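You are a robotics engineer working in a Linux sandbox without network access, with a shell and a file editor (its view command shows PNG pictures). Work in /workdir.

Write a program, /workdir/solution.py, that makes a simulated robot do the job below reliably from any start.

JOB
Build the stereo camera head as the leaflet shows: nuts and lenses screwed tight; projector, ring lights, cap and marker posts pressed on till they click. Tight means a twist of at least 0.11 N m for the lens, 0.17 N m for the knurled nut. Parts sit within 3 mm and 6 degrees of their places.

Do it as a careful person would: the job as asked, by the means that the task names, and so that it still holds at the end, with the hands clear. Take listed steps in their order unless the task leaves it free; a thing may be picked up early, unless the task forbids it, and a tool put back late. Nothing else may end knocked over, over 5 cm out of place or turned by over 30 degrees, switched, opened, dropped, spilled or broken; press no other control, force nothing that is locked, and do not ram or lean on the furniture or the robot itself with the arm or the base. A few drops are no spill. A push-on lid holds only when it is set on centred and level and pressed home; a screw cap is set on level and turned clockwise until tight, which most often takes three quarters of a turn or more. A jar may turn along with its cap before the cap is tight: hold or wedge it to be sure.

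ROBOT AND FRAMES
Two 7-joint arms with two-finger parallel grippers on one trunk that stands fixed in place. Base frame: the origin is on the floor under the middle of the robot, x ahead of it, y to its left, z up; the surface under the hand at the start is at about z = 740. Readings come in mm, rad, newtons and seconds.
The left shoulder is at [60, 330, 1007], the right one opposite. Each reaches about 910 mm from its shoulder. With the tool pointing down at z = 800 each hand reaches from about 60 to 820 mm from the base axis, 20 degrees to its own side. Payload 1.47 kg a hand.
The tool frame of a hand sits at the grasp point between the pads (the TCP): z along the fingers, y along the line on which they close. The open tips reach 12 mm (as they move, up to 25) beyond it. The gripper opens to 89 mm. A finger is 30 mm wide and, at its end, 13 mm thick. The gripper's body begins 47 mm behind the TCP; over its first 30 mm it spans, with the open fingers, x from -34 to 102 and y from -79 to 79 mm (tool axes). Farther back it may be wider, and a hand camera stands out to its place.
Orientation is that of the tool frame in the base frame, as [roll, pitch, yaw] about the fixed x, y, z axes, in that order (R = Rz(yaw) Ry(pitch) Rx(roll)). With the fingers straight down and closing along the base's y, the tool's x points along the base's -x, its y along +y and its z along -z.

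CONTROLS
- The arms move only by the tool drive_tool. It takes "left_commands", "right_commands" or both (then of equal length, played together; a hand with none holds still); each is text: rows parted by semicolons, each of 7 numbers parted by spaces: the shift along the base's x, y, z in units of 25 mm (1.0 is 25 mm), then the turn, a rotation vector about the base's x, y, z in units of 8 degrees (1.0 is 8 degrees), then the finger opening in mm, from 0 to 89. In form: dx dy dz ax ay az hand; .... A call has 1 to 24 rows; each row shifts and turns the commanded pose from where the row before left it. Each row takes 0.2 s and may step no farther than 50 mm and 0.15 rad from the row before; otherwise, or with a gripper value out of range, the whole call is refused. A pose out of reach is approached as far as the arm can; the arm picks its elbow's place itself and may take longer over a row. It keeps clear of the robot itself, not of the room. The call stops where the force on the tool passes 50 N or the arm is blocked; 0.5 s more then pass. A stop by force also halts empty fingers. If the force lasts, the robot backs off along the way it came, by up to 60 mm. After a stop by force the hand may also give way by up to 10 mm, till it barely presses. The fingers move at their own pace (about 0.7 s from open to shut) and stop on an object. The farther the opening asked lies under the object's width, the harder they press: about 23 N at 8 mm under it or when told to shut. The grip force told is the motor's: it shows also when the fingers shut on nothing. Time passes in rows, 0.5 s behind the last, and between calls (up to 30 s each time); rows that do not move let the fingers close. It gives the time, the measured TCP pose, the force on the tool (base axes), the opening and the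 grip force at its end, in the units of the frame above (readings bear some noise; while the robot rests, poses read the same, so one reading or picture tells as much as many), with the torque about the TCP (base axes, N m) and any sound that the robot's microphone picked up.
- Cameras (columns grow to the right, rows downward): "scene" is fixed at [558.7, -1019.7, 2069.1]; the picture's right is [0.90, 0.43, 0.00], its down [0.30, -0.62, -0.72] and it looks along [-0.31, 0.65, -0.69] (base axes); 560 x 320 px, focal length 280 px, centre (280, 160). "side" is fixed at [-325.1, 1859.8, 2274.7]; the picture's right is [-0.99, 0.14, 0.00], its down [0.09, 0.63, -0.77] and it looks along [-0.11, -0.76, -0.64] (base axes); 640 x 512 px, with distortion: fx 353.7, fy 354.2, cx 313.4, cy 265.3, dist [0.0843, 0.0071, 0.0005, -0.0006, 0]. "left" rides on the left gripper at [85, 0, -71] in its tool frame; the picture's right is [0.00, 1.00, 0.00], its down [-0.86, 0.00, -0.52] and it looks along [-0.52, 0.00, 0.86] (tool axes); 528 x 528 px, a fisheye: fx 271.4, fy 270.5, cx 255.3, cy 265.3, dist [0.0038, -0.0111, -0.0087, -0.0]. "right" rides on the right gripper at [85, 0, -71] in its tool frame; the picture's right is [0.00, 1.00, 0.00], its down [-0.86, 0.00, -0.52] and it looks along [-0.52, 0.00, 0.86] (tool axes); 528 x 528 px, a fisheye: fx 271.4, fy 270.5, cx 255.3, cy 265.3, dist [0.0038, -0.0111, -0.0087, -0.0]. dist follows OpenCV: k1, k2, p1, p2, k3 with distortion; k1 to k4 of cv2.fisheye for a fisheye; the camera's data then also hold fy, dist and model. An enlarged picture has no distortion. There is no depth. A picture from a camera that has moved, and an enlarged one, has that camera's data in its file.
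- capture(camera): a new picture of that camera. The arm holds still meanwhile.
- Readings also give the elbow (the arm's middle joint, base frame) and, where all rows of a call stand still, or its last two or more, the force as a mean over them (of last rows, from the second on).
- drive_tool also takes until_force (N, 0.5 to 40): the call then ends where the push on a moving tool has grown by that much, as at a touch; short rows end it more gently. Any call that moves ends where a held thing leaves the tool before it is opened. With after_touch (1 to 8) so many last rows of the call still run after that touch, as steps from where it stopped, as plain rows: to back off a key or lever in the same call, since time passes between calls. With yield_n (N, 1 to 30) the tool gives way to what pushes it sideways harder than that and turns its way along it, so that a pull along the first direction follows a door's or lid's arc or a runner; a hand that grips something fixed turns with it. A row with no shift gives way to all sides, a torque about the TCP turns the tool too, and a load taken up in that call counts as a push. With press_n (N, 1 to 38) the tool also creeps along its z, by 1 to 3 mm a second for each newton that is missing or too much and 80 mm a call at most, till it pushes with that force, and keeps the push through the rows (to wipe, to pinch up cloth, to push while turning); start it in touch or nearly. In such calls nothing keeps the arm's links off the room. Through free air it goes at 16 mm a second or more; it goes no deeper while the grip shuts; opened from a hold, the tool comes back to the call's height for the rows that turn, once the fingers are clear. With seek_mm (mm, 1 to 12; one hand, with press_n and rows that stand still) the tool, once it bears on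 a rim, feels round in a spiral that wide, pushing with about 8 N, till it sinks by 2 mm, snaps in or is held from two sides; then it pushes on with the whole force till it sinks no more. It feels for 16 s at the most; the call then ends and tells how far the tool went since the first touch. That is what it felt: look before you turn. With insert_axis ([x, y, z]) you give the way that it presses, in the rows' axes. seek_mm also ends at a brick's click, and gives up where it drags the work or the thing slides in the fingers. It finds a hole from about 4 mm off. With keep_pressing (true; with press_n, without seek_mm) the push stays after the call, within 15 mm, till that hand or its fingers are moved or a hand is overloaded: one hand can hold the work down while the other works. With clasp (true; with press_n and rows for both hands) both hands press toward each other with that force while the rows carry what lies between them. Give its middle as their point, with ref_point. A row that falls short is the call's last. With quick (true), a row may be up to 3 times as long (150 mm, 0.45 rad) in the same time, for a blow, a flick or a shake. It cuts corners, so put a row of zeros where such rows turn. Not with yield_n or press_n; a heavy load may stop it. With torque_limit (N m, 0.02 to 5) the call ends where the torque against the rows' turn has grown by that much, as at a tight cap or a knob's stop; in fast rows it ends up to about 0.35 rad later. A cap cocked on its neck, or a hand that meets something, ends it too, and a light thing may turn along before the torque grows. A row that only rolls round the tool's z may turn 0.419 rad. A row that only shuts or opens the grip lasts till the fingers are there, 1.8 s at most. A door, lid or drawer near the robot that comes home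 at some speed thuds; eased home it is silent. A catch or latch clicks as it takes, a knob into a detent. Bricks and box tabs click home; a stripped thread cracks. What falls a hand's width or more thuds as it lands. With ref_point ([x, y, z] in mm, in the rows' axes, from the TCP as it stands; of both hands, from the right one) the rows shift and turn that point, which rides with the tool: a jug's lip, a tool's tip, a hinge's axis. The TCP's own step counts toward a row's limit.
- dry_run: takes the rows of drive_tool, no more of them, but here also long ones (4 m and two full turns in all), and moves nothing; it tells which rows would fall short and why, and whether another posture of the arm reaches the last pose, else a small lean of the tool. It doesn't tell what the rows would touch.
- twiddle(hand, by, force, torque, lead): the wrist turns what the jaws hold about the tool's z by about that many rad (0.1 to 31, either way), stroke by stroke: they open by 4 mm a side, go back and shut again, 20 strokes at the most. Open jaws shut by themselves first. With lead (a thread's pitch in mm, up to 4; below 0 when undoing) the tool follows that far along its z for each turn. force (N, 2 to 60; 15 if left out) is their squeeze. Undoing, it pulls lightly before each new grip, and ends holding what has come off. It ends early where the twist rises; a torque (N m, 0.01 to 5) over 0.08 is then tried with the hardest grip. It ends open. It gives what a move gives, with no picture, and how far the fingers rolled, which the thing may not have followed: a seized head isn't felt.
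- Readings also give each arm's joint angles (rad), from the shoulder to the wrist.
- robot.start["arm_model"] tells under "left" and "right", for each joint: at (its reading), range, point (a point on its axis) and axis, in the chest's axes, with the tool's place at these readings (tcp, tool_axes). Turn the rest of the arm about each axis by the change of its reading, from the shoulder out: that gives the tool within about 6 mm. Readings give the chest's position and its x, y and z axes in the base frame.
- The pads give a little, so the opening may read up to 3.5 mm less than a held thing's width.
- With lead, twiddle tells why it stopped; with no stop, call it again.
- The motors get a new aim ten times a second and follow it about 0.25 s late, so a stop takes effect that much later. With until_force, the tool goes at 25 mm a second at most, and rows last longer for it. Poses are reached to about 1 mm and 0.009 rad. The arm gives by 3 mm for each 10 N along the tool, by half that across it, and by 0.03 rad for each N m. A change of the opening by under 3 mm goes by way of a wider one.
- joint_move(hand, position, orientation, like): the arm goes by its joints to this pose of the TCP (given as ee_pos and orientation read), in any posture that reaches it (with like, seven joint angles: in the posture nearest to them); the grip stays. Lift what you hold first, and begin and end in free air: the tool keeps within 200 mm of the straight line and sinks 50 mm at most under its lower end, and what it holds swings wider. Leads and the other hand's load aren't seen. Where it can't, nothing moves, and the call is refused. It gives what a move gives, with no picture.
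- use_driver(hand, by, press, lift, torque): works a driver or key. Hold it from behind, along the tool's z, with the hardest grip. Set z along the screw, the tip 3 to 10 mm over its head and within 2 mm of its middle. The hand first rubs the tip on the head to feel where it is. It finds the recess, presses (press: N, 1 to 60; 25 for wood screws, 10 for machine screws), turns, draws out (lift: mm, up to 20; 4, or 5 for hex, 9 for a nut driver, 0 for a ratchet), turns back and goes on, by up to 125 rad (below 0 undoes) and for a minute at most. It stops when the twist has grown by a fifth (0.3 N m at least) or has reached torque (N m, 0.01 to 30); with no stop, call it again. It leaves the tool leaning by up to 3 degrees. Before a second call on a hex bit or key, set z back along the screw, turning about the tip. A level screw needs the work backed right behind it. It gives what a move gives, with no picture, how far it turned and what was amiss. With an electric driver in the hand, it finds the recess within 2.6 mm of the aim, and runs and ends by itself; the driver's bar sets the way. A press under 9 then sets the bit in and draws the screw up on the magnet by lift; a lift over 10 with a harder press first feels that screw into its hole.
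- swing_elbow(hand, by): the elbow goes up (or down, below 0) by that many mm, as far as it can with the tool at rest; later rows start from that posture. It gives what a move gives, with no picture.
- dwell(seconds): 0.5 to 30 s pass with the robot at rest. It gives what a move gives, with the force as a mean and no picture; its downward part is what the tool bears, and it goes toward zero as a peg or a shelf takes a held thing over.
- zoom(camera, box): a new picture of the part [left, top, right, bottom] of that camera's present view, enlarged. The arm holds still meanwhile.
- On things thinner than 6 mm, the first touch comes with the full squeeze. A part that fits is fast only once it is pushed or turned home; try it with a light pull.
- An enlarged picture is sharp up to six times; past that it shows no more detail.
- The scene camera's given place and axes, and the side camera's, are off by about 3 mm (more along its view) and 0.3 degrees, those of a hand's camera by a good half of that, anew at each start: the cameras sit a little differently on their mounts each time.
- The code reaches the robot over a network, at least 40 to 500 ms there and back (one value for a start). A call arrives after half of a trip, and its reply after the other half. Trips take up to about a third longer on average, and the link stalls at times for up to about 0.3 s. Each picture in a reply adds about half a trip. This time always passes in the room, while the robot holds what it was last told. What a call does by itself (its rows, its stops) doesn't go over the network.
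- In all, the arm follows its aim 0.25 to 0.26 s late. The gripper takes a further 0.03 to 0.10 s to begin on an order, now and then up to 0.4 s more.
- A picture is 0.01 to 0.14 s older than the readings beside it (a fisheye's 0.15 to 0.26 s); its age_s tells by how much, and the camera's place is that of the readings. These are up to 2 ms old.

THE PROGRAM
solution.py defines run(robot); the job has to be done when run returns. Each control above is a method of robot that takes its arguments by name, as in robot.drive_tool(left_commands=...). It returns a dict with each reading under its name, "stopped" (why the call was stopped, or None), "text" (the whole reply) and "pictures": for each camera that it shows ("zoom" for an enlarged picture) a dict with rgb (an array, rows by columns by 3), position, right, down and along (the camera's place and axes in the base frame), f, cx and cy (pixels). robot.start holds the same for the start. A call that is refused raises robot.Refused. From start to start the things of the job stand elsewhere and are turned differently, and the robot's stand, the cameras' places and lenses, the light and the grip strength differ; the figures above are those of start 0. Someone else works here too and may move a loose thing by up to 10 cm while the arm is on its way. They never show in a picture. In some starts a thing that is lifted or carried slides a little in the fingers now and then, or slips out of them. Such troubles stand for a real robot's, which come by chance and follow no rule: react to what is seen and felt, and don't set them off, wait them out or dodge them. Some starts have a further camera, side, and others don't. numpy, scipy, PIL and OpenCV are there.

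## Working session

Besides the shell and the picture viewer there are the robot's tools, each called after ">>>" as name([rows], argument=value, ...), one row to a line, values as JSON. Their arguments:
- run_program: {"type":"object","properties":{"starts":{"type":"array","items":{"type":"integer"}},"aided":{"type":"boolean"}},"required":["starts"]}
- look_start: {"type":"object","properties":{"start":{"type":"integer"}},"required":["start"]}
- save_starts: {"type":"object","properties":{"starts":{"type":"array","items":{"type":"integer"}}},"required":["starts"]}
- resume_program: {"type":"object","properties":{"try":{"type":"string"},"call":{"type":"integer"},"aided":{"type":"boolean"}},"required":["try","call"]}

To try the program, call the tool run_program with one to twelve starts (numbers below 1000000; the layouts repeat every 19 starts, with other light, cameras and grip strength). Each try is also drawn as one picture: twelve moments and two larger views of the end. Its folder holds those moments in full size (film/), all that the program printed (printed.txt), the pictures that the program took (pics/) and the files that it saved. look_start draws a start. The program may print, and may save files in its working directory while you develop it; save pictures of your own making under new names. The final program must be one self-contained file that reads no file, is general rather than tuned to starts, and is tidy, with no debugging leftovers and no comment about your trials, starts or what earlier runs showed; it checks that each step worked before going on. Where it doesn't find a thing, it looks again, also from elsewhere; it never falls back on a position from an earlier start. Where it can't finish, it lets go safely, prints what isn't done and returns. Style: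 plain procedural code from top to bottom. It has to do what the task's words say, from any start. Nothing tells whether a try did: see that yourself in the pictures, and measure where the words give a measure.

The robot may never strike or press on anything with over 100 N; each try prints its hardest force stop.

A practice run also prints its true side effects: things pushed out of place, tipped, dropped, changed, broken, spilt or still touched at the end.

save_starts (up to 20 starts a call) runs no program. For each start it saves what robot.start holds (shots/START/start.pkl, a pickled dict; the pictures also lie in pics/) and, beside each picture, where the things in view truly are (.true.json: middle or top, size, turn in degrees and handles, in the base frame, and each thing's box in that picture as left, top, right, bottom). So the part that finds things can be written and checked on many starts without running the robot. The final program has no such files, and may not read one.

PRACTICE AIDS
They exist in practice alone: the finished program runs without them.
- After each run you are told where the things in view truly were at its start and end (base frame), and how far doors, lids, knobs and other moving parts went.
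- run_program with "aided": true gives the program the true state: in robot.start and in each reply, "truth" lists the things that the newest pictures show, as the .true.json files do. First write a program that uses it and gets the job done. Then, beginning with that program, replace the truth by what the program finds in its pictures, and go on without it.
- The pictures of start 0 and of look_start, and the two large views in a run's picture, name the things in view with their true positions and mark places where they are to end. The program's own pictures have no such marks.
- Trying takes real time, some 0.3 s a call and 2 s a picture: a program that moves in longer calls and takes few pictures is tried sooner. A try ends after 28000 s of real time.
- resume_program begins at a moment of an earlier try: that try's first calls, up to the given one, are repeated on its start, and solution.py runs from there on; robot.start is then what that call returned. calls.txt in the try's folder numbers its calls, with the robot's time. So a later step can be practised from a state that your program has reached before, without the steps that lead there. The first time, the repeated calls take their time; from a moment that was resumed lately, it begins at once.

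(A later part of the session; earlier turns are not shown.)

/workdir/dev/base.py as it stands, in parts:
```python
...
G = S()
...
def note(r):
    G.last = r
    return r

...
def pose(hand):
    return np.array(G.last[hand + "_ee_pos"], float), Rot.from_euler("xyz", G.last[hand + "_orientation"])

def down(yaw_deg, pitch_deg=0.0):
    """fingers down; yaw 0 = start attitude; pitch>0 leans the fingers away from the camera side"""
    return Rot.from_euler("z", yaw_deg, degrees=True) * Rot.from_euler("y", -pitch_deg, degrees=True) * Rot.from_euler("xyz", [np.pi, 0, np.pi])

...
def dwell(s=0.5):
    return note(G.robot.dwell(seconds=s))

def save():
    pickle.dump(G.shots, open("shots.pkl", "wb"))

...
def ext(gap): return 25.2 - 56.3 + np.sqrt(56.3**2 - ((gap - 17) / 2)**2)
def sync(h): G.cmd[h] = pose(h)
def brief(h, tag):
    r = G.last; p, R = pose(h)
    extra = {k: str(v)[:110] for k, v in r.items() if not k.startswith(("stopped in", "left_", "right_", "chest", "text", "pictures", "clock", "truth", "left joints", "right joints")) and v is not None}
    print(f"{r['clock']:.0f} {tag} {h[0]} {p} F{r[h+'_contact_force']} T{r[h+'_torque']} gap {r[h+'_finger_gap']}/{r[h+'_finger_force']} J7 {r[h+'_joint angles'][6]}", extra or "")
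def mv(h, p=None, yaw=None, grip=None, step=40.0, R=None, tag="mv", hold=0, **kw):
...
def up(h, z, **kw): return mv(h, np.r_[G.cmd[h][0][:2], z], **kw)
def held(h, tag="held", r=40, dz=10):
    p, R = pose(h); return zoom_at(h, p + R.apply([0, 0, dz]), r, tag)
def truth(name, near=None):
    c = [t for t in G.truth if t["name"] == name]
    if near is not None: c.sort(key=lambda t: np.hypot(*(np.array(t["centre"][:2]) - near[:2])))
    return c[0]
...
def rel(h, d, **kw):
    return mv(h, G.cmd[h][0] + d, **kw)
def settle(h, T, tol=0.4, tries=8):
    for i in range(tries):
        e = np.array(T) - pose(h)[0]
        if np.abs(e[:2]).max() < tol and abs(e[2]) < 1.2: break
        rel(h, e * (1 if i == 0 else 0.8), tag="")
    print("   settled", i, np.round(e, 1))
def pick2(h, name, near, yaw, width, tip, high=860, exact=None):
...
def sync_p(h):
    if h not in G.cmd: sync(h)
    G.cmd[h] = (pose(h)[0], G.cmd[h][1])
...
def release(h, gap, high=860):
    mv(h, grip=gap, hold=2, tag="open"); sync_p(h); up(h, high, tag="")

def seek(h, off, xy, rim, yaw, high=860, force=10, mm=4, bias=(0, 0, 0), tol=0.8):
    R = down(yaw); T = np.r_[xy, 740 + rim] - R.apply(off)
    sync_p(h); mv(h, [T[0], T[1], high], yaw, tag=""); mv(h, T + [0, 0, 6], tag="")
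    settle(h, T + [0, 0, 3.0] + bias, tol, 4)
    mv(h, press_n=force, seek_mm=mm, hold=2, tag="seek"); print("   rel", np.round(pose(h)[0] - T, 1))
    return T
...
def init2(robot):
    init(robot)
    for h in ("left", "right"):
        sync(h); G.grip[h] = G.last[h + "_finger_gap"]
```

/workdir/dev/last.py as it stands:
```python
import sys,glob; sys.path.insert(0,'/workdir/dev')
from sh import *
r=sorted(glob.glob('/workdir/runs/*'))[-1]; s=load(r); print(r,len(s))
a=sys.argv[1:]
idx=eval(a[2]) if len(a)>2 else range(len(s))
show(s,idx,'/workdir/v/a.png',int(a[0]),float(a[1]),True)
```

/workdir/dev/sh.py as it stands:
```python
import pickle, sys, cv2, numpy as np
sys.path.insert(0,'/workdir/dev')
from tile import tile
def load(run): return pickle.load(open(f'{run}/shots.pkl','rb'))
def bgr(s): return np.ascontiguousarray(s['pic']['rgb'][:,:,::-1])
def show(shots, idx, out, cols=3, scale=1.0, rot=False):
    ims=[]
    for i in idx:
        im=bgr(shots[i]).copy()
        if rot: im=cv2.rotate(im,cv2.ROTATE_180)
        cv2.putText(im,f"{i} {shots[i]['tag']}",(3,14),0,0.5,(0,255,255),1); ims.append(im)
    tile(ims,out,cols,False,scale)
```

```bash
cd /workdir; cat >> dev/base.py <<'EOF'
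def tw(h, **kw):
    note(G.robot.twiddle(hand=h, **kw)); brief(h, "twiddle " + str(kw)); print("      ", G.last["text"][:0], {k: v for k, v in G.last.items() if k in ("stopped",)})
    sync(h); G.grip[h] = G.last[h + "_finger_gap"]
def where(name, near=None):
    G.truth = G.robot.capture(camera="scene")["truth"]
    t = truth(name, None if near is None else np.array(near, float)); print("   truth", t['name'], t['centre'], t['yaw'], t['tilt']); return t
EOF
cat dev/base.py > solution.py; cat >> solution.py <<'EOF'
def run(robot):
  try:
    init2(robot)
    h="left"
    R=down(90,-25)
    z=R.apply([0,0,1]); 
    tip=np.array([738.5,20,741.5+15*np.sin(np.radians(25))]); T=tip-z*ext(58)
    mv(h,T+[-30,0,90],R=R,grip=76)
    mv(h,T+[0,0,20]); settle(h,T+[0,0,15],1.0,3)
    rel(h,[0,0,-15],step=5,until_force=8); settle(h,T,1.0,3)
    mv(h,grip=0,hold=3,tag="shut")
    rel(h,[0,0,15])
    rel(h,[-45,40,0]); rel(h,[0,0,-20],step=3,until_force=4)
    release(h,76,830); t=where("face plate")
    off=pick2(h,"face plate",t["centre"],90,58,1.0,high=835)
    R=down(90); T=np.r_[595,-10,740+58]-R.apply(off)
    mv(h,[T[0],T[1],835]); mv(h,T+[0,0,6]); settle(h,T+[0,0,3],0.6,4); brief(h,"settled")
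    where("face plate"); held(h,r=60)
    rel(h,[0,0,-26],step=3,until_force=4); where("face plate"); held(h,r=60)
    print(pose(h)[0]-T)
    if pose(h)[0][2]-T[2]>-18:
        mv(h,press_n=8,seek_mm=3,hold=2,tag="seek"); print("   rel", np.round(pose(h)[0] - T, 1))
    release(h,76); where("face plate")
    off=pick2(h,"knurled nut",[610,293],90,24.5,4,high=850); held(h)
    T=seek(h,off,[603,110.3],54,90,high=850,force=6,mm=3); held(h); where("knurled nut",[600,110])
    tw(h,by=6.3,lead=1.0,torque=0.24); print(G.last["text"]); where("knurled nut",[600,110]); held(h)
  finally:
    save()
EOF
```

```text
(no output)
```

>>> resume_program(try="009_start0", call=86, aided=true)

```text
start 0: the program ran to its end; ended at 223 s after 57 calls; force stops 0; side effects: none; picture: runs/013_start0/film.png
truly, at the start (base frame, mm): face plate middle [738.0, 13.0, 744.0], turned -90.0 degrees; camera module middle [699.0, 272.0, 761.0], turned 164.0 degrees; camera module middle [553.0, -229.0, 761.0], turned 30.0 degrees; dot projector middle [468.0, 179.0, 765.0], turned 91.0 degrees; diffuser cap middle [429.0, 112.0, 746.0], turned 123.0 degrees; lens middle [523.0, 299.0, 759.0], turned -42.0 degrees; ring light middle [545.0, 182.0, 747.0], turned -178.0 degrees; knurled nut middle [610.0, 293.0, 748.0], turned -43.0 degrees; lens middle [575.0, -403.0, 759.0], turned 93.0 degrees; ring light middle [741.0, -201.0, 747.0], turned 48.0 degrees; knurled nut middle [621.0, -211.0, 748.0], turned 160.0 degrees; marker post middle [460.0, 50.0, 789.0], turned 90.0 degrees; marker post middle [460.0, -10.0, 789.0], turned 90.0 degrees; marker post middle [460.0, -70.0, 789.0], turned 90.0 degrees; stereo head body middle [595.0, -10.0, 767.0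], turned -90.0 degrees
truly, at the end (base frame, mm): face plate middle [593.0, -10.0, 782.0], turned -89.0 degrees; camera module middle [593.0, 55.0, 769.0], turned -179.0 degrees; camera module middle [594.0, -73.0, 769.0], turned 1.0 degrees; dot projector middle [594.0, -9.0, 773.0], turned 91.0 degrees; diffuser cap middle [429.0, 112.0, 746.0], turned 123.0 degrees; lens middle [523.0, 299.0, 759.0], turned -42.0 degrees; ring light middle [545.0, 182.0, 747.0], turned -178.0 degrees; knurled nut middle [600.0, 111.0, 800.0], turned -54.0 degrees; lens middle [575.0, -403.0, 759.0], turned 93.0 degrees; ring light middle [741.0, -201.0, 747.0], turned 48.0 degrees; knurled nut middle [621.0, -211.0, 748.0], turned 160.0 degrees; marker post middle [460.0, 50.0, 789.0], turned 90.0 degrees; marker post middle [460.0, -10.0, 789.0], turned 90.0 degrees; marker post middle [460.0, -70.0, 789.0], turned 90.0 degrees; stereo head body middle [594.0, -9.0, 767.0], turned -89.0 degrees; red plug middle [445.0, -518.0, 747.0], turned 0.0 degrees
gap 58.0/22.8 J7 -1.199 
156 mv l [597.1 -14.5 825.2] F[-0.6, -0.7, -1.7] T[0.03, -0.03, -0.01] gap 58.0/23.2 J7 -1.201 
   settled 3 [-0.2 -1.1  0.2]
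160 settled l [594.9 -10.2 823.5] F[-0.2, 0.8, -1.9] T[0.02, -0.01, 0.0] gap 58.0/23.3 J7 -1.206 
   truth face plate [595.0, -10.0, 805.0] -90.0 0
164 mv l [594.3 -10.1 800.5] F[0.8, 0.7, 0.5] T[-0.21, -0.01, -0.12] gap 58.0/22.7 J7 -1.213 {'stopped': 'stopped in row 9 (left hand): the force on the tool changed by as much as was asked; the commanded pose now li'}
   truth face plate [594.0, -10.0, 783.0] -90.0 0
[-7.00000000e-01 -5.59655602e-04 -1.94985359e+01]
167 open l [593.3 -10.7 800.8] F[0.0, -0.1, -0.4] T[0.04, -0.04, -0.03] gap 75.8/0.0 J7 -1.211 
   truth face plate [594.0, -10.0, 782.0] -90.0 0
   settled 2 [ 0.2 -0.5 -1. ]
180 shut l [609.9 293.4 770.1] F[-0.6, 0.1, -0.4] T[-0.02, 0.01, 0.01] gap 25.0/23.0 J7 -1.791 
    knurled nut [610. 293.] offset [ 0.3  0.  30.1]
182 lift l [609.3 293.8 846.1] F[1.7, 0.0, -0.6] T[-0.01, -0.01, 0.0] gap 25.0/23.0 J7 -1.719 
   settled 1 [ 0.8 -0.7 -0.4]
193 seek l [600.3 111.8 821.7] F[-2.8, 0.2, 2.6] T[0.03, -0.03, 0.0] gap 24.0/22.7 J7 -1.396 {'stopped': 'stopped in row 3 (left hand): it sank and bears again, or is held from two sides; the commanded pose is now th', 'the left tool went since the first touch': '[-2.2, 0.8, -0.8]'}
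   rel [-2.7  1.2 -2.4]
   truth knurled nut [600.0, 111.0, 801.0] -53.0 0
222 twiddle {'by': 6.3, 'lead': 1.0, 'torque': 0.24} l [599.9 110.9 820.8] F[-0.8, -0.1, 0.2] T[0.0, 0.0, 0.01] gap 37.2/0.1 J7 -1.124 {'fingers rolled': '6.301', 'strokes': '4'}
        {'stopped': None}
clock: 221.6
left_ee_pos: [599.9, 110.9, 820.8]
left_orientation: [-3.134, 0.002, -1.583]
left_contact_force: [-0.8, -0.1, 0.2]
left_mean force: [0.3, 0.06, -0.16]
left_torque: [0.0, 0.0, 0.01]
left_finger_gap: 37.2
left_finger_force: 0.1
left_joint angles: [0.25, 0.545, 0.159, 1.742, -0.112, 0.859, -1.124]
left_elbow: [247.6, 276.9, 1232.5]
right_ee_pos: [400.5, -331.2, 949.5]
right_orientation: [-3.14, -0.002, 2.092]
right_contact_force: [0.2, -0.4, 0.3]
right_mean force: [0.12, -0.14, -0.07]
right_torque: [0.02, -0.01, 0.0]
right_finger_gap: 56.3
right_finger_force: 0.1
right_joint angles: [2.314, 0.576, -2.41, 2.484, 0.41, 1.145, -2.454]
right_elbow: [1.9, -212.5, 1274.5]
chest position: [0.1, -0.1, 1007.0]
chest axes: [[1.0, 0.0, 0.0], [0.0, 1.0, 0.0], [0.0, 0.0, 1.0]]
fingers rolled: 6.301
strokes: 4
   truth knurled nut [600.0, 111.0, 800.0] -54.0 0
```

```bash
cd /workdir; head -20 runs/013_start0/printed.txt | cut -c1-300; tail -3 runs/013_start0/calls.txt; python3 dev/last.py 3 0.8
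```

```text
124 mv l [713.2  26.4 853.3] F[0.2, -0.6, 0.2] T[0.0, 0.01, 0.02] gap 76.6/0.1 J7 -1.548 
125 mv l [742.4  28.4 784.7] F[0.3, 0.3, -0.2] T[-0.04, 0.01, 0.01] gap 76.6/0.0 J7 -1.531 
   settled 2 [0.  1.2 0.7]
130 mv l [738.3  29.7 768.5] F[0.0, 0.0, 0.6] T[-0.03, -0.03, 0.0] gap 76.6/0.1 J7 -1.56 
   settled 1 [ 0.3 -0.6  1.1]
133 shut l [738.3  29.7 766.4] F[-0.6, 2.0, 2.3] T[0.05, 0.17, 0.02] gap 57.7/23.2 J7 -1.562 
134 mv l [736.9  28.2 781.4] F[0.2, -0.2, -0.7] T[0.04, -0.02, 0.02] gap 57.7/23.0 J7 -1.552 
135 mv l [694.5  68.7 782.2] F[1.0, 0.3, -1.4] T[0.02, -0.01, 0.0] gap 57.7/22.6 J7 -1.726 
138 mv l [694.9  68.7 766.3] F[-0.4, 0.0, 0.3] T[0.07, -0.04, -0.01] gap 57.7/22.8 J7 -1.737 {'stopped': 'stopped in row 7 (left hand): the force on the tool changed by as much as was asked; the commanded pose now li'}
140 open l [694.3  69.2 766.3] F[0.5, -0.9, 0.4] T[0.01, 0.01, 0.02] gap 75.4/0.2 J7 -1.74 
   truth face plate [695.0, 52.0, 744.0] -90.0 0
   settled 3 [ 0.2 -0.2  0.4]
152 shut l [694.8  51.9 762. ] F[-0.2, -0.7, 0.4] T[0.27, -0.04, 0.09] gap 58.0/23.2 J7 -1.33 
    face plate [695.  52.] offset [-0.1  0.  22. ]
153 lift l [695.5  50.8 836.9] F[1.3, 0.6, -1.0] T[-0.03, 0.0, -0.04] gap 58.0/22.7 J7 -1.304 
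155 mv l [598.4 -15.5 832.8] F[0.4, -0.3, -1.3] T[0.01, -0.01, 0.01] gap 58.0/22.8 J7 -1.199 
156 mv l [597.1 -14.5 825.2] F[-0.6, -0.7, -1.7] T[0.03, -0.03, -0.01] gap 58.0/23.2 J7 -1.201 
   settled 3 [-0.2 -1.1  0.2]
160 settled l [594.9 -10.2 823.5] F[-0.2, 0.8, -1.9] T[0.02, -0.01, 0.0] gap 58.0/23.3 J7 -1.206 
   truth face plate [595.0, -10.0, 805.0] -90.0 0
141 221.6 s twiddle
142 222.0 s capture
143 222.5 s zoom
/workdir/runs/013_start0 5
```

View /workdir/v/a.png

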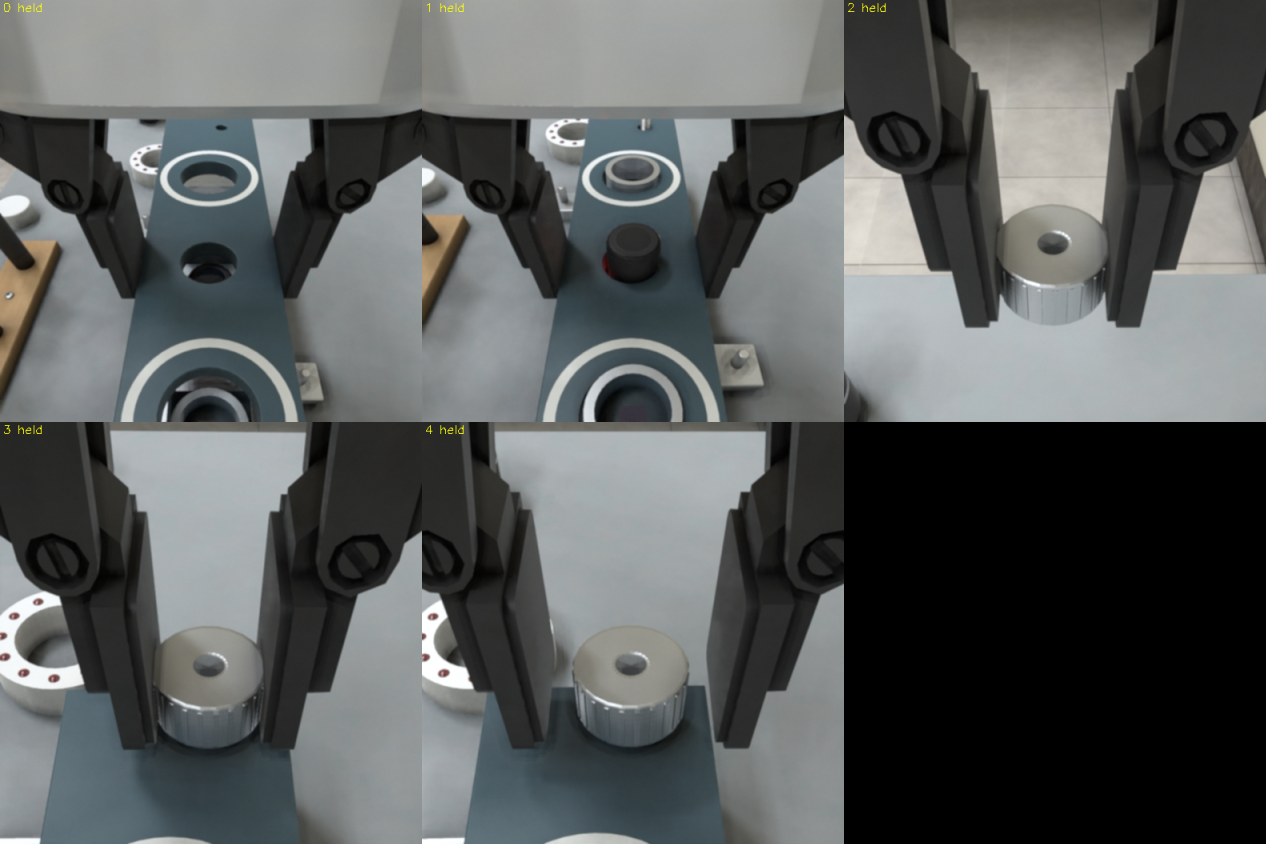

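```bash
cd /workdir; cat >> dev/base.py <<'EOF'
def roll(h, ang, grip=None, dz=0.0, **kw):
    if grip is None: grip = G.grip[h]
    G.grip[h] = grip
    n = int(np.ceil(abs(ang) / 0.41))
    p0, R0 = pose(h)
    row = "0 0 %.4f 0 0 %.4f %.1f" % (dz / n / 25, -np.degrees(ang) / n / 8, grip)
    note(G.robot.drive_tool(**{h + "_commands": ";".join([row] * n)}, **kw))
    brief(h, "roll %.2f" % ang)
    sync(h)
EOF
cat dev/base.py > solution.py; cat >> solution.py <<'EOF'
def run(robot):
  try:
    init2(robot)
    h="left"
    dwell(0.5); brief(h,"start")
    where("knurled nut",[600,110]); where("stereo head body")
    j=G.last["left_joint angles"][6]
    roll(h,-2.8-j); j=G.last["left_joint angles"][6]
    for k in range(7):
        mv(h,grip=0,hold=0,tag="shut")
        roll(h,5.6,dz=-0.9,torque_limit=0.22)
        st=G.last["stopped"]
        where("knurled nut",[600,110]); where("stereo head body")
        mv(h,grip=34,hold=0,tag="open")
        if st: break
        roll(h,-2.8-G.last["left_joint angles"][6])
    held(h)
    tw(h,by=3,lead=1.0,torque=0.24);  where("knurled nut",[600,110]); where("stereo head body")
  finally:
    save()
EOF
```

```text
(no output)
```

>>> resume_program(try="013_start0", call=143, aided=true)

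```text
start 0: the program ran to its end; ended at 261 s after 52 calls; force stops 0; side effects: head body is still touched; picture: runs/014_start0/film.png
truly, at the start (base frame, mm): face plate middle [738.0, 13.0, 744.0], turned -90.0 degrees; camera module middle [699.0, 272.0, 761.0], turned 164.0 degrees; camera module middle [553.0, -229.0, 761.0], turned 30.0 degrees; dot projector middle [468.0, 179.0, 765.0], turned 91.0 degrees; diffuser cap middle [429.0, 112.0, 746.0], turned 123.0 degrees; lens middle [523.0, 299.0, 759.0], turned -42.0 degrees; ring light middle [545.0, 182.0, 747.0], turned -178.0 degrees; knurled nut middle [610.0, 293.0, 748.0], turned -43.0 degrees; lens middle [575.0, -403.0, 759.0], turned 93.0 degrees; ring light middle [741.0, -201.0, 747.0], turned 48.0 degrees; knurled nut middle [621.0, -211.0, 748.0], turned 160.0 degrees; marker post middle [460.0, 50.0, 789.0], turned 90.0 degrees; marker post middle [460.0, -10.0, 789.0], turned 90.0 degrees; marker post middle [460.0, -70.0, 789.0], turned 90.0 degrees; stereo head body middle [595.0, -10.0, 767.0], turned -90.0 degrees
truly, at the end (base frame, mm): face plate middle [708.0, 39.0, 744.0], turned -90.0 degrees; camera module middle [596.0, 55.0, 769.0], turned 179.0 degrees; camera module middle [595.0, -73.0, 769.0], turned -1.0 degrees; dot projector middle [596.0, -9.0, 773.0], turned 90.0 degrees; diffuser cap middle [429.0, 112.0, 746.0], turned 123.0 degrees; lens middle [523.0, 299.0, 759.0], turned -42.0 degrees; ring light middle [545.0, 182.0, 747.0], turned -178.0 degrees; knurled nut middle [610.0, 293.0, 748.0], turned -43.0 degrees; lens middle [575.0, -403.0, 759.0], turned 93.0 degrees; ring light middle [741.0, -201.0, 747.0], turned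 48.0 degrees; knurled nut middle [621.0, -211.0, 748.0], turned 160.0 degrees; marker post middle [460.0, 50.0, 789.0], turned 90.0 degrees; marker post middle [460.0, -10.0, 789.0], turned 90.0 degrees; marker post middle [460.0, -70.0, 789.0], turned 90.0 degrees; stereo head body middle [596.0, -9.0, 767.0], turned -91.0 degrees; red plug middle [445.0, -518.0, 747.0], turned 0.0 degrees
he arm can': 'row 1 (row 1: joint 7 at its end (1 is at the shoulder); short by 1.0 mm and 0.401 rad)'}
   truth knurled nut [610.0, 293.0, 748.0] -43.0 0
   truth stereo head body [596.0, -9.0, 767.0] -91.0 0
243 open l [603.9 111.2 815.6] F[0.3, -0.6, -0.3] T[0.03, -0.03, 0.01] gap 34.0/0.1 J7 -3.06 
244 roll 0.26 l [604.  111.3 815.7] F[1.2, 0.6, 0.3] T[-0.03, 0.0, -0.04] gap 34.0/0.1 J7 -3.06 {'left hand out of reach, approached as far as the arm can': 'row 1 (row 1: joint 7 at its end (1 is at the shoulder); short by 1.0 mm and 0.262 rad)'}
246 shut l [603.9 111.  817.9] F[-0.4, 0.1, 3.0] T[0.02, 0.01, 0.0] gap 0.0/17.0 J7 -3.06 
247 roll 5.60 l [603.9 111.1 817.9] F[0.3, 0.2, 3.0] T[-0.03, 0.0, 0.03] gap 0.0/16.8 J7 -3.06 {'left hand out of reach, approached as far as the arm can': 'row 1 (row 1: joint 7 at its end (1 is at the shoulder); short by 1.0 mm and 0.401 rad)'}
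   truth knurled nut [610.0, 293.0, 748.0] -43.0 0
   truth stereo head body [596.0, -9.0, 767.0] -91.0 0
250 open l [603.6 112.  815.6] F[-0.4, -0.2, 1.1] T[-0.01, -0.01, -0.02] gap 34.0/0.0 J7 -3.06 
251 roll 0.26 l [603.6 112.1 815.7] F[-1.0, 0.4, 0.9] T[-0.01, 0.01, -0.03] gap 34.0/0.1 J7 -3.06 {'left hand out of reach, approached as far as the arm can': 'row 1 (row 1: joint 7 at its end (1 is at the shoulder); short by 0.0 mm and 0.262 rad)'}
252 shut l [603.8 112.  817.8] F[0.4, 0.3, 3.9] T[0.04, 0.01, -0.01] gap 0.0/17.0 J7 -3.06 
253 roll 5.60 l [603.8 112.  817.8] F[-0.2, 0.6, 3.3] T[0.01, 0.04, -0.02] gap 0.0/17.2 J7 -3.06 {'left hand out of reach, approached as far as the arm can': 'row 1 (row 1: joint 7 at its end (1 is at the shoulder); short by 1.0 mm and 0.401 rad)'}
   truth knurled nut [610.0, 293.0, 748.0] -43.0 0
   truth stereo head body [596.0, -9.0, 767.0] -91.0 0
256 open l [603.8 112.  815.7] F[0.3, -0.2, 0.0] T[0.02, 0.02, -0.02] gap 34.0/0.1 J7 -3.06 
257 roll 0.26 l [603.8 112.  815.8] F[0.4, -0.6, 0.4] T[-0.01, -0.02, -0.01] gap 34.0/0.1 J7 -3.06 {'left hand out of reach, approached as far as the arm can': 'row 1 (row 1: joint 7 at its end (1 is at the shoulder); short by 0.0 mm and 0.262 rad)'}
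260 twiddle {'by': 3, 'lead': 1.0, 'torque': 0.24} l [604.1 111.6 817.9] F[0.3, 0.5, 1.2] T[0.02, 0.01, 0.03] gap 0.0/18.5 J7 -3.06 {'stopped': 'the grip shut on nothing', 'fingers rolled': '0.0', 'strokes': '0'}
        {'stopped': 'the grip shut on nothing'}
   truth knurled nut [610.0, 293.0, 748.0] -43.0 0
   truth stereo head body [596.0, -9.0, 767.0] -91.0 0
```

```bash
cd /workdir; cat >> dev/base.py <<'EOF'
def j7(h): return G.last[h + "_joint angles"][6]
def spin(h, to, grip=None, dz=0.0, **kw):
    """clockwise lowers joint 7"""
    roll(h, j7(h) - to, grip, dz, **kw)
def body_xy(u, v):
    T = G.robot.capture(camera="scene")["truth"]
    b = [t for t in T if t["name"] == "stereo head body"][0]
    a = np.radians(b["yaw"] + 90); print("   body", b["centre"], b["yaw"])
    return np.array(b["centre"][:2]) + [u * np.cos(a) - v * np.sin(a), u * np.sin(a) + v * np.cos(a)]
def screw(h, name, width, pitch, torque, n=8):
    p = pose(h)[0]
    spin(h, -2.85, dz=-pitch * (j7(h) + 2.85) / 6.28, torque_limit=torque); where(name, p)
    for k in range(n):
        mv(h, grip=width + 9, tag="")
        spin(h, 2.85)
        mv(h, grip=0, tag="shut")
        spin(h, -2.85, dz=-pitch * 0.9, torque_limit=torque)
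        st = G.last["stopped"]
        where(name, p)
        if st: break
    body_xy(0, 0)
EOF
cat dev/base.py > solution.py; cat >> solution.py <<'EOF'
def run(robot):
  try:
    init2(robot)
    h="left"
    for attempt in range(3):
        t=where("face plate")
        if t["centre"][0]>720:
            R=down(90,-25); z=R.apply([0,0,1]); 
            tip=np.array([t["centre"][0]+.5,t["centre"][1]+7,741.0+15*np.sin(np.radians(25))]); T=tip-z*ext(58)
            mv(h,T+[-30,0,90],R=R,grip=76,tag="")
            mv(h,T+[0,0,15],tag=""); settle(h,T+[0,0,15],1.0,3)
            rel(h,[0,0,-15],step=5,until_force=8,tag=""); settle(h,T,1.0,3)
            mv(h,grip=0,hold=3,tag="shut")
            rel(h,[0,0,15])
            rel(h,[-45,40,0]); rel(h,[0,0,-20],step=3,until_force=4)
            release(h,76,830); t=where("face plate")
        off=pick2(h,"face plate",t["centre"],90,58,1.0,high=835)
        R=down(90); T=np.r_[595,-10,740+58]-R.apply(off)
        mv(h,[T[0],T[1],835]); mv(h,T+[0,0,6]); settle(h,T+[0,0,3],0.6,4); brief(h,"settled")
        if G.last["left_finger_gap"]<50: release(h,76); continue
        rel(h,[0,0,-26],step=3,until_force=4); where("face plate")
        if pose(h)[0][2]-T[2]>-18:
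            mv(h,press_n=8,seek_mm=3,hold=2,tag="seek"); print("   rel", np.round(pose(h)[0] - T, 1))
        release(h,76); where("face plate"); break
    off=pick2(h,"knurled nut",[610,293],90,24.5,4,high=850)
    T=seek(h,off,body_xy(8,120.3),54,90,high=850,force=6,mm=3); where("knurled nut",[600,110])
    screw(h,"knurled nut",25,1.0,0.22); held(h)
    tw(h,by=2,lead=1.0,torque=0.24);  where("knurled nut",[600,110]); body_xy(0,0)
    sync(h); up(h,880); spin(h,-1.3); G.cmd[h]=(pose(h)[0],pose(h)[1])
    off=pick2(h,"lens",[523,299],90,32,18,high=880); held(h)
    T=seek(h,off,body_xy(0,64),50,90,high=880,force=6,mm=3); where("lens",[600,50]); held(h)
    screw(h,"lens",32,1.0,0.15); held(h)
    tw(h,by=2,lead=1.0,torque=0.16);  where("lens",[600,50]); body_xy(0,0)
    sync(h); up(h,880); spin(h,-1.3)
    off=pick2(h,"diffuser cap",[429,112],90,29,2,high=880); held(h)
    T=seek(h,off,body_xy(0,0),58,90,high=880,force=12,mm=3); where("diffuser cap"); held(h)
    rel(h,[0,0,-10],step=2,until_force=18); where("diffuser cap"); held(h)
    release(h,45,880)
    off=pick2(h,"ring light",[545,182],90,54,2,high=880); held(h)
    T=seek(h,off,body_xy(0,64),83,90,high=880,force=12,mm=3); where("ring light",[600,50]); held(h,r=60)
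    rel(h,[0,0,-10],step=2,until_force=18); where("ring light",[600,50]); held(h,r=60)
    release(h,70,880)
    off=pick2(h,"marker post",[460,50],90,19,8+60,high=920); held(h,r=70,dz=40)
    off[2]-=8
    T=seek(h,off,body_xy(-50,100),18.5,90,high=920,force=12,mm=3); where("marker post",[545,90]); held(h,r=70,dz=40)
    rel(h,[0,0,-10],step=2,until_force=18); where("marker post",[545,90]); held(h,r=70,dz=40)
    release(h,40,920)
  finally:
    save()
EOF
```

```text
(no output)
```

>>> resume_program(try="009_start0", call=86, aided=true)

```text
start 0: the program crashed; ended at 309 s after 108 calls; force stops 0; side effects: head lens a is still touched; picture: runs/015_start0/film.png
truly, at the start (base frame, mm): face plate middle [738.0, 13.0, 744.0], turned -90.0 degrees; camera module middle [699.0, 272.0, 761.0], turned 164.0 degrees; camera module middle [553.0, -229.0, 761.0], turned 30.0 degrees; dot projector middle [468.0, 179.0, 765.0], turned 91.0 degrees; diffuser cap middle [429.0, 112.0, 746.0], turned 123.0 degrees; lens middle [523.0, 299.0, 759.0], turned -42.0 degrees; ring light middle [545.0, 182.0, 747.0], turned -178.0 degrees; knurled nut middle [610.0, 293.0, 748.0], turned -43.0 degrees; lens middle [575.0, -403.0, 759.0], turned 93.0 degrees; ring light middle [741.0, -201.0, 747.0], turned 48.0 degrees; knurled nut middle [621.0, -211.0, 748.0], turned 160.0 degrees; marker post middle [460.0, 50.0, 789.0], turned 90.0 degrees; marker post middle [460.0, -10.0, 789.0], turned 90.0 degrees; marker post middle [460.0, -70.0, 789.0], turned 90.0 degrees; stereo head body middle [595.0, -10.0, 767.0], turned -90.0 degrees
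truly, at the end (base frame, mm): face plate middle [592.0, -8.0, 782.0], turned -90.0 degrees; camera module middle [591.0, 56.0, 769.0], turned -179.0 degrees; camera module middle [593.0, -72.0, 769.0], turned 1.0 degrees; dot projector middle [592.0, -8.0, 773.0], turned 91.0 degrees; diffuser cap middle [429.0, 112.0, 746.0], turned 123.0 degrees; lens middle [523.0, 297.0, 855.0], turned -42.0 degrees; ring light middle [545.0, 182.0, 747.0], turned -178.0 degrees; knurled nut middle [598.0, 112.0, 795.0], turned -65.0 degrees; lens middle [575.0, -403.0, 759.0], turned 93.0 degrees; ring light middle [741.0, -201.0, 747.0], turned 48.0 degrees; knurled nut middle [621.0, -211.0, 748.0], turned 160.0 degrees; marker post middle [460.0, 50.0, 789.0], turned 90.0 degrees; marker post middle [460.0, -10.0, 789.0], turned 90.0 degrees; marker post middle [460.0, -70.0, 789.0], turned 90.0 degrees; red plug middle [445.0, -518.0, 747.0], turned 0.0 degrees; white plug middle [534.0, -565.0, 746.0], turned 0.0 degrees
gap 24.7/22.3 J7 2.426 
261 roll 5.28 l [599.5 112.  812.2] F[1.1, 1.7, 6.0] T[-0.08, -0.22, 0.06] gap 23.7/23.2 J7 -2.424 
   truth knurled nut [599.0, 112.0, 796.0] -120.0 0
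266 roll -5.28 l [598.  110.4 811.3] F[-3.7, 2.1, 5.6] T[-0.11, 0.05, -0.05] gap 34.0/0.3 J7 2.429 
268 shut l [599.7 111.7 811.8] F[-1.0, 2.9, 5.2] T[-0.11, 0.01, 0.03] gap 25.1/22.9 J7 2.429 
272 roll 5.28 l [601.3 112.8 812. ] F[1.9, 3.9, 8.0] T[0.11, -0.06, 0.2] gap 23.4/22.9 J7 -2.405 
   truth knurled nut [600.0, 112.0, 795.0] -46.0 0
278 roll -5.26 l [597.9 111.4 811.2] F[-3.2, 1.6, 6.9] T[-0.16, 0.15, -0.08] gap 34.2/0.8 J7 2.407 
279 shut l [599.1 112.  811.7] F[-2.1, 1.6, 8.1] T[-0.16, 0.05, -0.05] gap 24.6/23.1 J7 2.41 
280 roll 5.26 l [600.1 109.5 811.7] F[-0.6, 0.4, 1.7] T[0.01, 0.09, -0.23] gap 24.2/23.2 J7 1.981 {'stopped': 'stopped in row 3 (left hand): the torque grew by the amount asked; the commanded pose is now the measured one'}
   truth knurled nut [599.0, 112.0, 795.0] -64.0 0
   body [592.0, -8.0, 767.0] -89.0
293 twiddle {'by': 2, 'lead': 1.0, 'torque': 0.24} l [600.  109.1 811.7] F[-0.4, -0.7, -0.5] T[0.0, 0.01, -0.01] gap 36.8/0.1 J7 1.901 {'stopped': 'the twist at the wrist rose to the torque asked for', 'fingers rolled': '0.035', 'strokes': '2'}
        {'stopped': 'the twist at the wrist rose to the torque asked for'}
   truth knurled nut [598.0, 112.0, 795.0] -65.0 0
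   body [592.0, -8.0, 767.0] -89.0
296 mv l [601.4 111.  881.3] F[-0.2, -0.4, -0.4] T[0.03, 0.0, 0.01] gap 36.8/0.0 J7 1.95 
298 roll 3.25 l [599.8 109.4 879.8] F[1.0, -0.3, 0.3] T[0.01, -0.01, -0.04] gap 36.8/0.0 J7 -1.061 
   settled 1 [-0.5  0.  -0.5]
306 shut l [523.6 298.9 783.4] F[-0.4, -0.2, 0.4] T[0.0, -0.04, -0.04] gap 31.6/22.7 J7 -1.735 
    lens [523. 299.] offset [-0.2  0.  43.4]
308 lift l [522.7 296.7 878.8] F[0.4, -0.7, 0.2] T[0.02, -0.01, 0.02] gap 31.6/22.9 J7 -1.567 
Traceback (most recent call last):
  File "solution.py", line 255, in run
    T=seek(h,off,body_xy(0,64),50,90,high=880,force=6,mm=3); where("lens",[600,50]); held(h)
                 ~~~~~~~^^^^^^
  File "solution.py", line 210, in body_xy
    b = [t for t in T if t["name"] == "stereo head body"][0]
        ~~~~~~~~~~~~~~~~~~~~~~~~~~~~~~~~~~~~~~~~~~~~~~~~~^^^
IndexError: list index out of range
```

```bash
cd /workdir; cat runs/015_start0/printed.txt | sed 's/stopped in row/row/; s/the commanded pose[^}]*//' | cut -c1-330
```

```text
   truth face plate [738.0, 13.0, 744.0] -90.0 0
   settled 2 [-1.1  0.6 -0.5]
   settled 1 [ 0.2 -0.5  0.9]
134 shut l [738.4  29.6 765.9] F[-1.4, 0.6, 0.1] T[-0.03, -0.05, 0.02] gap 58.1/23.1 J7 -1.566 
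135 mv l [737.5  29.4 781.2] F[0.2, -0.8, -0.3] T[0.04, 0.03, -0.01] gap 58.1/23.3 J7 -1.557 
136 mv l [694.1  68.4 781.1] F[-0.5, 0.2, -2.5] T[0.03, -0.03, 0.01] gap 58.1/22.6 J7 -1.733 
139 mv l [695.5  68.8 766. ] F[-0.5, 0.5, 0.1] T[0.01, -0.01, -0.02] gap 58.1/22.9 J7 -1.744 {'stopped': 'row 7 (left hand): the force on the tool changed by as much as was asked; }
140 open l [694.1  69.3 766. ] F[0.5, -0.9, 0.4] T[0.01, 0.01, 0.02] gap 75.4/0.2 J7 -1.747 
   truth face plate [695.0, 53.0, 744.0] -90.0 0
   settled 4 [ 0.3 -0.5  0.2]
153 shut l [694.8  53.6 762.1] F[-1.3, -0.7, 0.6] T[0.21, -0.02, 0.1] gap 58.0/22.9 J7 -1.333 
    face plate [695.  53.] offset [ 0.7  0.  22.1]
155 lift l [698.3  50.7 833.4] F[-0.2, -0.1, -1.3] T[0.02, -0.01, 0.03] gap 58.0/23.0 J7 -1.302 
156 mv l [596.8  -9.2 835.9] F[0.1, 0.8, -2.0] T[-0.06, -0.01, 0.04] gap 58.0/22.3 J7 -1.204 
157 mv l [596.6  -9.8 828.3] F[-0.6, 0.2, -0.8] T[0.02, -0.04, 0.02] gap 58.0/23.5 J7 -1.213 
   settled 1 [-0.4  0.2  0.5]
158 settled l [595.4  -9.5 822.6] F[-0.1, 0.9, -2.2] T[0.0, 0.01, -0.01] gap 58.0/23.0 J7 -1.215 
160 mv l [595.7 -10.  812.1] F[0.4, 0.2, 0.0] T[0.0, 0.0, 0.02] gap 58.0/23.4 J7 -1.215 {'stopped': 'row 5 (left hand): the force on the tool changed by as much as was asked; }
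   truth face plate [596.0, -11.0, 794.0] -90.0 0
166 seek l [594.8 -10.1 800.6] F[0.1, 0.7, 2.6] T[0.22, 0.08, 0.24] gap 58.0/23.2 J7 -1.216 {'stopped': 'row 3 (left hand): it sank and bears again, or is held from two sides; }
   rel [ -0.2  -0.8 -19.5]
168 open l [594.8 -10.1 800.6] F[-0.7, -0.3, 0.0] T[-0.01, -0.02, -0.01] gap 75.7/0.1 J7 -1.218 
   truth face plate [595.0, -11.0, 782.0] -90.0 0
   settled 2 [0.  0.5 1.1]
180 shut l [610.  292.9 767.9] F[-0.2, 0.5, 0.8] T[0.04, 0.0, 0.0] gap 24.9/23.0 J7 -1.798 
    knurled nut [610. 293.] offset [-0.2  0.  27.9]
181 lift l [611.  292.2 852. ] F[-0.1, 0.4, -0.2] T[-0.01, -0.02, 0.03] gap 24.9/23.0 J7 -1.717 
   body [595.0, -10.0, 767.0] -90.0
   settled 1 [0.3 0.5 0.7]
196 seek l [600.4 112.3 818.4] F[2.4, 0.2, -1.4] T[-0.01, -0.06, 0.0] gap 24.0/23.3 J7 -1.395 {'stopped': 'row 3 (left hand): it sank and bears again, or is held from two sides; }
   rel [-2.6  2.2 -3.5]
   truth knurled nut [600.0, 112.0, 801.0] -51.0 0
198 roll 1.46 l [600.2 112.2 818.2] F[2.2, 1.6, 1.6] T[0.0, -0.01, 0.04] gap 24.0/22.9 J7 -2.71 
   truth knurled nut [600.0, 112.0, 801.0] -135.0 0
204 roll -5.56 l [599.1 111.4 817.9] F[-0.2, 0.1, -0.9] T[0.0, 0.0, 0.02] gap 33.7/0.1 J7 2.405 
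205 shut l [599.6 112.  817.7] F[0.2, 2.4, 0.2] T[-0.02, -0.02, 0.02] gap 24.2/23.3 J7 2.403 
209 roll 5.25 l [599.5 112.1 816.8] F[2.0, 2.6, 1.6] T[-0.01, -0.02, 0.03] gap 24.0/23.4 J7 -2.445 
   truth knurled nut [600.0, 112.0, 800.0] -80.0 0
214 roll -5.29 l [598.5 111.1 817.4] F[0.0, -0.4, -0.8] T[0.04, 0.04, -0.04] gap 33.8/0.0 J7 2.436 
216 shut l [599.  112.6 817.2] F[1.7, 2.7, -1.4] T[0.03, -0.03, 0.02] gap 25.1/22.9 J7 2.433 
219 roll 5.28 l [598.3 111.2 815.9] F[-5.1, 3.2, 3.8] T[0.0, -0.05, 0.07] gap 24.0/22.6 J7 -2.429 
   truth knurled nut [600.0, 112.0, 799.0] -13.0 0
225 roll -5.28 l [599.3 112.  814.7] F[0.4, -0.4, -0.4] T[0.04, 0.0, 0.01] gap 34.1/0.0 J7 2.435 
226 shut l [599.3 112.4 814.5] F[-0.3, 0.6, 0.7] T[0.02, -0.03, 0.01] gap 24.8/23.2 J7 2.431 
229 roll 5.28 l [599.5 112.1 813.7] F[-0.4, 0.5, 0.6] T[-0.03, -0.02, -0.03] gap 24.8/22.8 J7 -2.433 
   truth knurled nut [600.0, 112.0, 798.0] 45.0 0
235 roll -5.28 l [599.8 110.4 813.2] F[0.0, 0.1, 0.6] T[0.0, 0.0, 0.04] gap 34.2/0.0 J7 2.438 
236 shut l [600.  111.5 813.5] F[1.5, 1.9, -1.4] T[-0.03, 0.01, -0.01] gap 24.0/22.8 J7 2.435 
239 roll 5.29 l [600.3 112.4 812.7] F[0.1, 3.0, 1.1] T[0.05, -0.06, 0.03] gap 24.0/22.4 J7 -2.435 
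   truth knurled nut [600.0, 112.0, 797.0] 100.0 0
245 roll -5.28 l [599.7 112.2 813.1] F[0.4, 0.2, -0.5] T[0.02, 0.03, 0.0] gap 33.9/0.0 J7 2.428 
247 shut l [598.9 112.2 812.9] F[1.8, 2.0, -0.4] T[0.01, 0.0, -0.01] gap 24.8/22.5 J7 2.424 
250 roll 5.27 l [598.4 111.2 812. ] F[-2.2, 3.0, 1.4] T[0.01, -0.11, -0.01] gap 23.9/23.0 J7 -2.409 
   truth knurled nut [600.0, 112.0, 797.0] 168.0 0
256 roll -5.26 l [599.3 110.3 811.5] F[-0.6, 0.6, 2.7] T[-0.05, 0.03, -0.02] gap 34.1/0.1 J7 2.431 
257 shut l [599.8 111.8 812.3] F[-1.1, 0.7, 4.1] T[-0.03, 0.02, 0.02] gap 24.7/22.3 J7 2.426 
261 roll 5.28 l [599.5 112.  812.2] F[1.1, 1.7, 6.0] T[-0.08, -0.22, 0.06] gap 23.7/23.2 J7 -2.424 
   truth knurled nut [599.0, 112.0, 796.0] -120.0 0
266 roll -5.28 l [598.  110.4 811.3] F[-3.7, 2.1, 5.6] T[-0.11, 0.05, -0.05] gap 34.0/0.3 J7 2.429 
268 shut l [599.7 111.7 811.8] F[-1.0, 2.9, 5.2] T[-0.11, 0.01, 0.03] gap 25.1/22.9 J7 2.429 
272 roll 5.28 l [601.3 112.8 812. ] F[1.9, 3.9, 8.0] T[0.11, -0.06, 0.2] gap 23.4/22.9 J7 -2.405 
   truth knurled nut [600.0, 112.0, 795.0] -46.0 0
278 roll -5.26 l [597.9 111.4 811.2] F[-3.2, 1.6, 6.9] T[-0.16, 0.15, -0.08] gap 34.2/0.8 J7 2.407 
279 shut l [599.1 112.  811.7] F[-2.1, 1.6, 8.1] T[-0.16, 0.05, -0.05] gap 24.6/23.1 J7 2.41 
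280 roll 5.26 l [600.1 109.5 811.7] F[-0.6, 0.4, 1.7] T[0.01, 0.09, -0.23] gap 24.2/23.2 J7 1.981 {'stopped': 'row 3 (left hand): the torque grew by the amount asked; }
   truth knurled nut [599.0, 112.0, 795.0] -64.0 0
   body [592.0, -8.0, 767.0] -89.0
293 twiddle {'by': 2, 'lead': 1.0, 'torque': 0.24} l [600.  109.1 811.7] F[-0.4, -0.7, -0.5] T[0.0, 0.01, -0.01] gap 36.8/0.1 J7 1.901 {'stopped': 'the twist at the wrist rose to the torque asked for', 'fingers rolled': '0.035', 'strokes': '2'}
        {'stopped': 'the twist at the wrist rose to the torque asked for'}
   truth knurled nut [598.0, 112.0, 795.0] -65.0 0
   body [592.0, -8.0, 767.0] -89.0
296 mv l [601.4 111.  881.3] F[-0.2, -0.4, -0.4] T[0.03, 0.0, 0.01] gap 36.8/0.0 J7 1.95 
298 roll 3.25 l [599.8 109.4 879.8] F[1.0, -0.3, 0.3] T[0.01, -0.01, -0.04] gap 36.8/0.0 J7 -1.061 
   settled 1 [-0.5  0.  -0.5]
306 shut l [523.6 298.9 783.4] F[-0.4, -0.2, 0.4] T[0.0, -0.04, -0.04] gap 31.6/22.7 J7 -1.735 
    lens [523. 299.] offset [-0.2  0.  43.4]
308 lift l [522.7 296.7 878.8] F[0.4, -0.7, 0.2] T[0.02, -0.01, 0.02] gap 31.6/22.9 J7 -1.567 
Traceback (most recent call last):
  File "solution.py", line 255, in run
    T=seek(h,off,body_xy(0,64),50,90,high=880,force=6,mm=3); where("lens",[600,50]); held(h)
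                 ~~~~~~~^^^^^^
  File "solution.py", line 210, in body_xy
    b = [t for t in T if t["name"] == "stereo head body"][0]
        ~~~~~~~~~~~~~~~~~~~~~~~~~~~~~~~~~~~~~~~~~~~~~~~~~^^^
IndexError: list index out of range
```

```bash
cd /workdir; cat >> dev/base.py <<'EOF'
G.known = {}
def where(name, near=None, cam="scene"):
    T = G.robot.capture(camera=cam)["truth"]
    G.truth = T
    for t in T:
        if t["name"] in ("stereo head body", "face plate"): G.known[t["name"]] = t
    try: t = truth(name, None if near is None else np.array(near, float))
    except IndexError: print("   not seen", name); return G.known.get(name)
    print("   truth", t['name'], t['centre'], t['yaw'], t['tilt']); return t
def body_xy(u, v, cam="scene"):
    b = where("stereo head body", None, cam)
    a = np.radians(b["yaw"] + 90)
    return np.array(b["centre"][:2]) + [u * np.cos(a) - v * np.sin(a), u * np.sin(a) + v * np.cos(a)]
def put(h, off, uv, rim, yaw, high, depth, force=3):
    R = down(yaw); sync_p(h); xy = body_xy(*uv)
    mv(h, [xy[0], xy[1], high], yaw, tag=""); xy = body_xy(*uv, cam=h)
    T = np.r_[xy, 740 + rim] - R.apply(off)
    mv(h, T + [0, 0, 6], tag=""); settle(h, T + [0, 0, 3.0], 0.5, 5)
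    rel(h, [0, 0, -3 - depth], step=2, until_force=force); print("   rel", np.round(pose(h)[0] - T, 1))
    return T
def screw(h, name, width, pitch, torque, n=8):
    p = pose(h)[0]
    spin(h, -2.85, dz=-pitch * (j7(h) + 2.85) / 6.28, torque_limit=torque); where(name, p)
    for k in range(n):
        back = (3.0 - j7(h)) * 1.06
        m = int(np.ceil(back / 0.41))
        rows = ["0 0 0 0 0 0 %.1f" % (width + 9)] + ["0 0 0 0 0 %.4f %.1f" % (np.degrees(back) / m / 8, width + 9)] * m + ["0 0 0 0 0 0 0"]
        note(G.robot.drive_tool(**{h + "_commands": ";".join(rows)})); G.grip[h] = 0; brief(h, "regrip")
        roll(h, (j7(h) + 3.0) * 1.06, dz=-pitch, torque_limit=torque)
        st = G.last["stopped"]
        where(name, p)
        if st: break
    body_xy(0, 0)
EOF
cat dev/base.py > solution.py; cat >> solution.py <<'EOF'
def run(robot):
  try:
    init2(robot)
    h="left"
    for attempt in range(3):
        t=where("face plate")
        if t["centre"][0]>720:
            R=down(90,-25); z=R.apply([0,0,1]); 
            tip=np.array([t["centre"][0]+.5,t["centre"][1]+7,741.0+15*np.sin(np.radians(25))]); T=tip-z*ext(58)
            mv(h,T+[-30,0,90],R=R,grip=76,tag="")
            mv(h,T+[0,0,15],tag=""); settle(h,T+[0,0,15],1.0,3)
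            rel(h,[0,0,-15],step=5,until_force=8,tag=""); settle(h,T,1.0,3)
            mv(h,grip=0,hold=3,tag="shut")
            rel(h,[0,0,15])
            rel(h,[-45,40,0]); rel(h,[0,0,-20],step=3,until_force=4)
            release(h,76,830); t=where("face plate")
        off=pick2(h,"face plate",t["centre"],90,58,1.0,high=835)
        R=down(90); T=np.r_[595,-10,740+58]-R.apply(off)
        mv(h,[T[0],T[1],835]); mv(h,T+[0,0,6]); settle(h,T+[0,0,3],0.6,4); brief(h,"settled")
        if G.last["left_finger_gap"]<50: release(h,76); continue
        rel(h,[0,0,-26],step=3,until_force=4); where("face plate")
        if pose(h)[0][2]-T[2]>-18:
            mv(h,press_n=8,seek_mm=3,hold=2,tag="seek"); print("   rel", np.round(pose(h)[0] - T, 1))
        release(h,76); where("face plate"); break
    off=pick2(h,"lens",[523,299],90,32,18,high=880); held(h)
    T=put(h,off,(0,64),50,90,880,8); where("lens",[600,50]); held(h)
    screw(h,"lens",32,1.0,0.15); held(h)
    tw(h,by=2,lead=1.0,torque=0.16);  where("lens",[600,50]); body_xy(0,0)
    sync(h); up(h,880); spin(h,-1.3)
    off=pick2(h,"diffuser cap",[429,112],90,29,2,high=880); held(h)
    T=put(h,off,(0,0),58,90,880,14); where("diffuser cap"); held(h)
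    rel(h,[0,0,-10],step=1,until_force=15); where("diffuser cap"); held(h)
    release(h,45,880)
    off=pick2(h,"ring light",[545,182],90,54,2,high=880); held(h)
    T=put(h,off,(0,64),83,90,880,40); where("ring light",[600,50]); held(h,r=60)
    rel(h,[0,0,-10],step=1,until_force=15); where("ring light",[600,50]); held(h,r=60)
    release(h,70,880)
    off=pick2(h,"marker post",[460,50],90,19,8+60,high=920); held(h,r=70,dz=40)
    off[2]-=8
    T=put(h,off,(-50,100),18.5,90,920,14); where("marker post",[545,90]); held(h,r=70,dz=40)
    rel(h,[0,0,-10],step=1,until_force=15); where("marker post",[545,90]); held(h,r=70,dz=40)
    release(h,40,920)
  finally:
    save()
EOF
```

```text
(no output)
```

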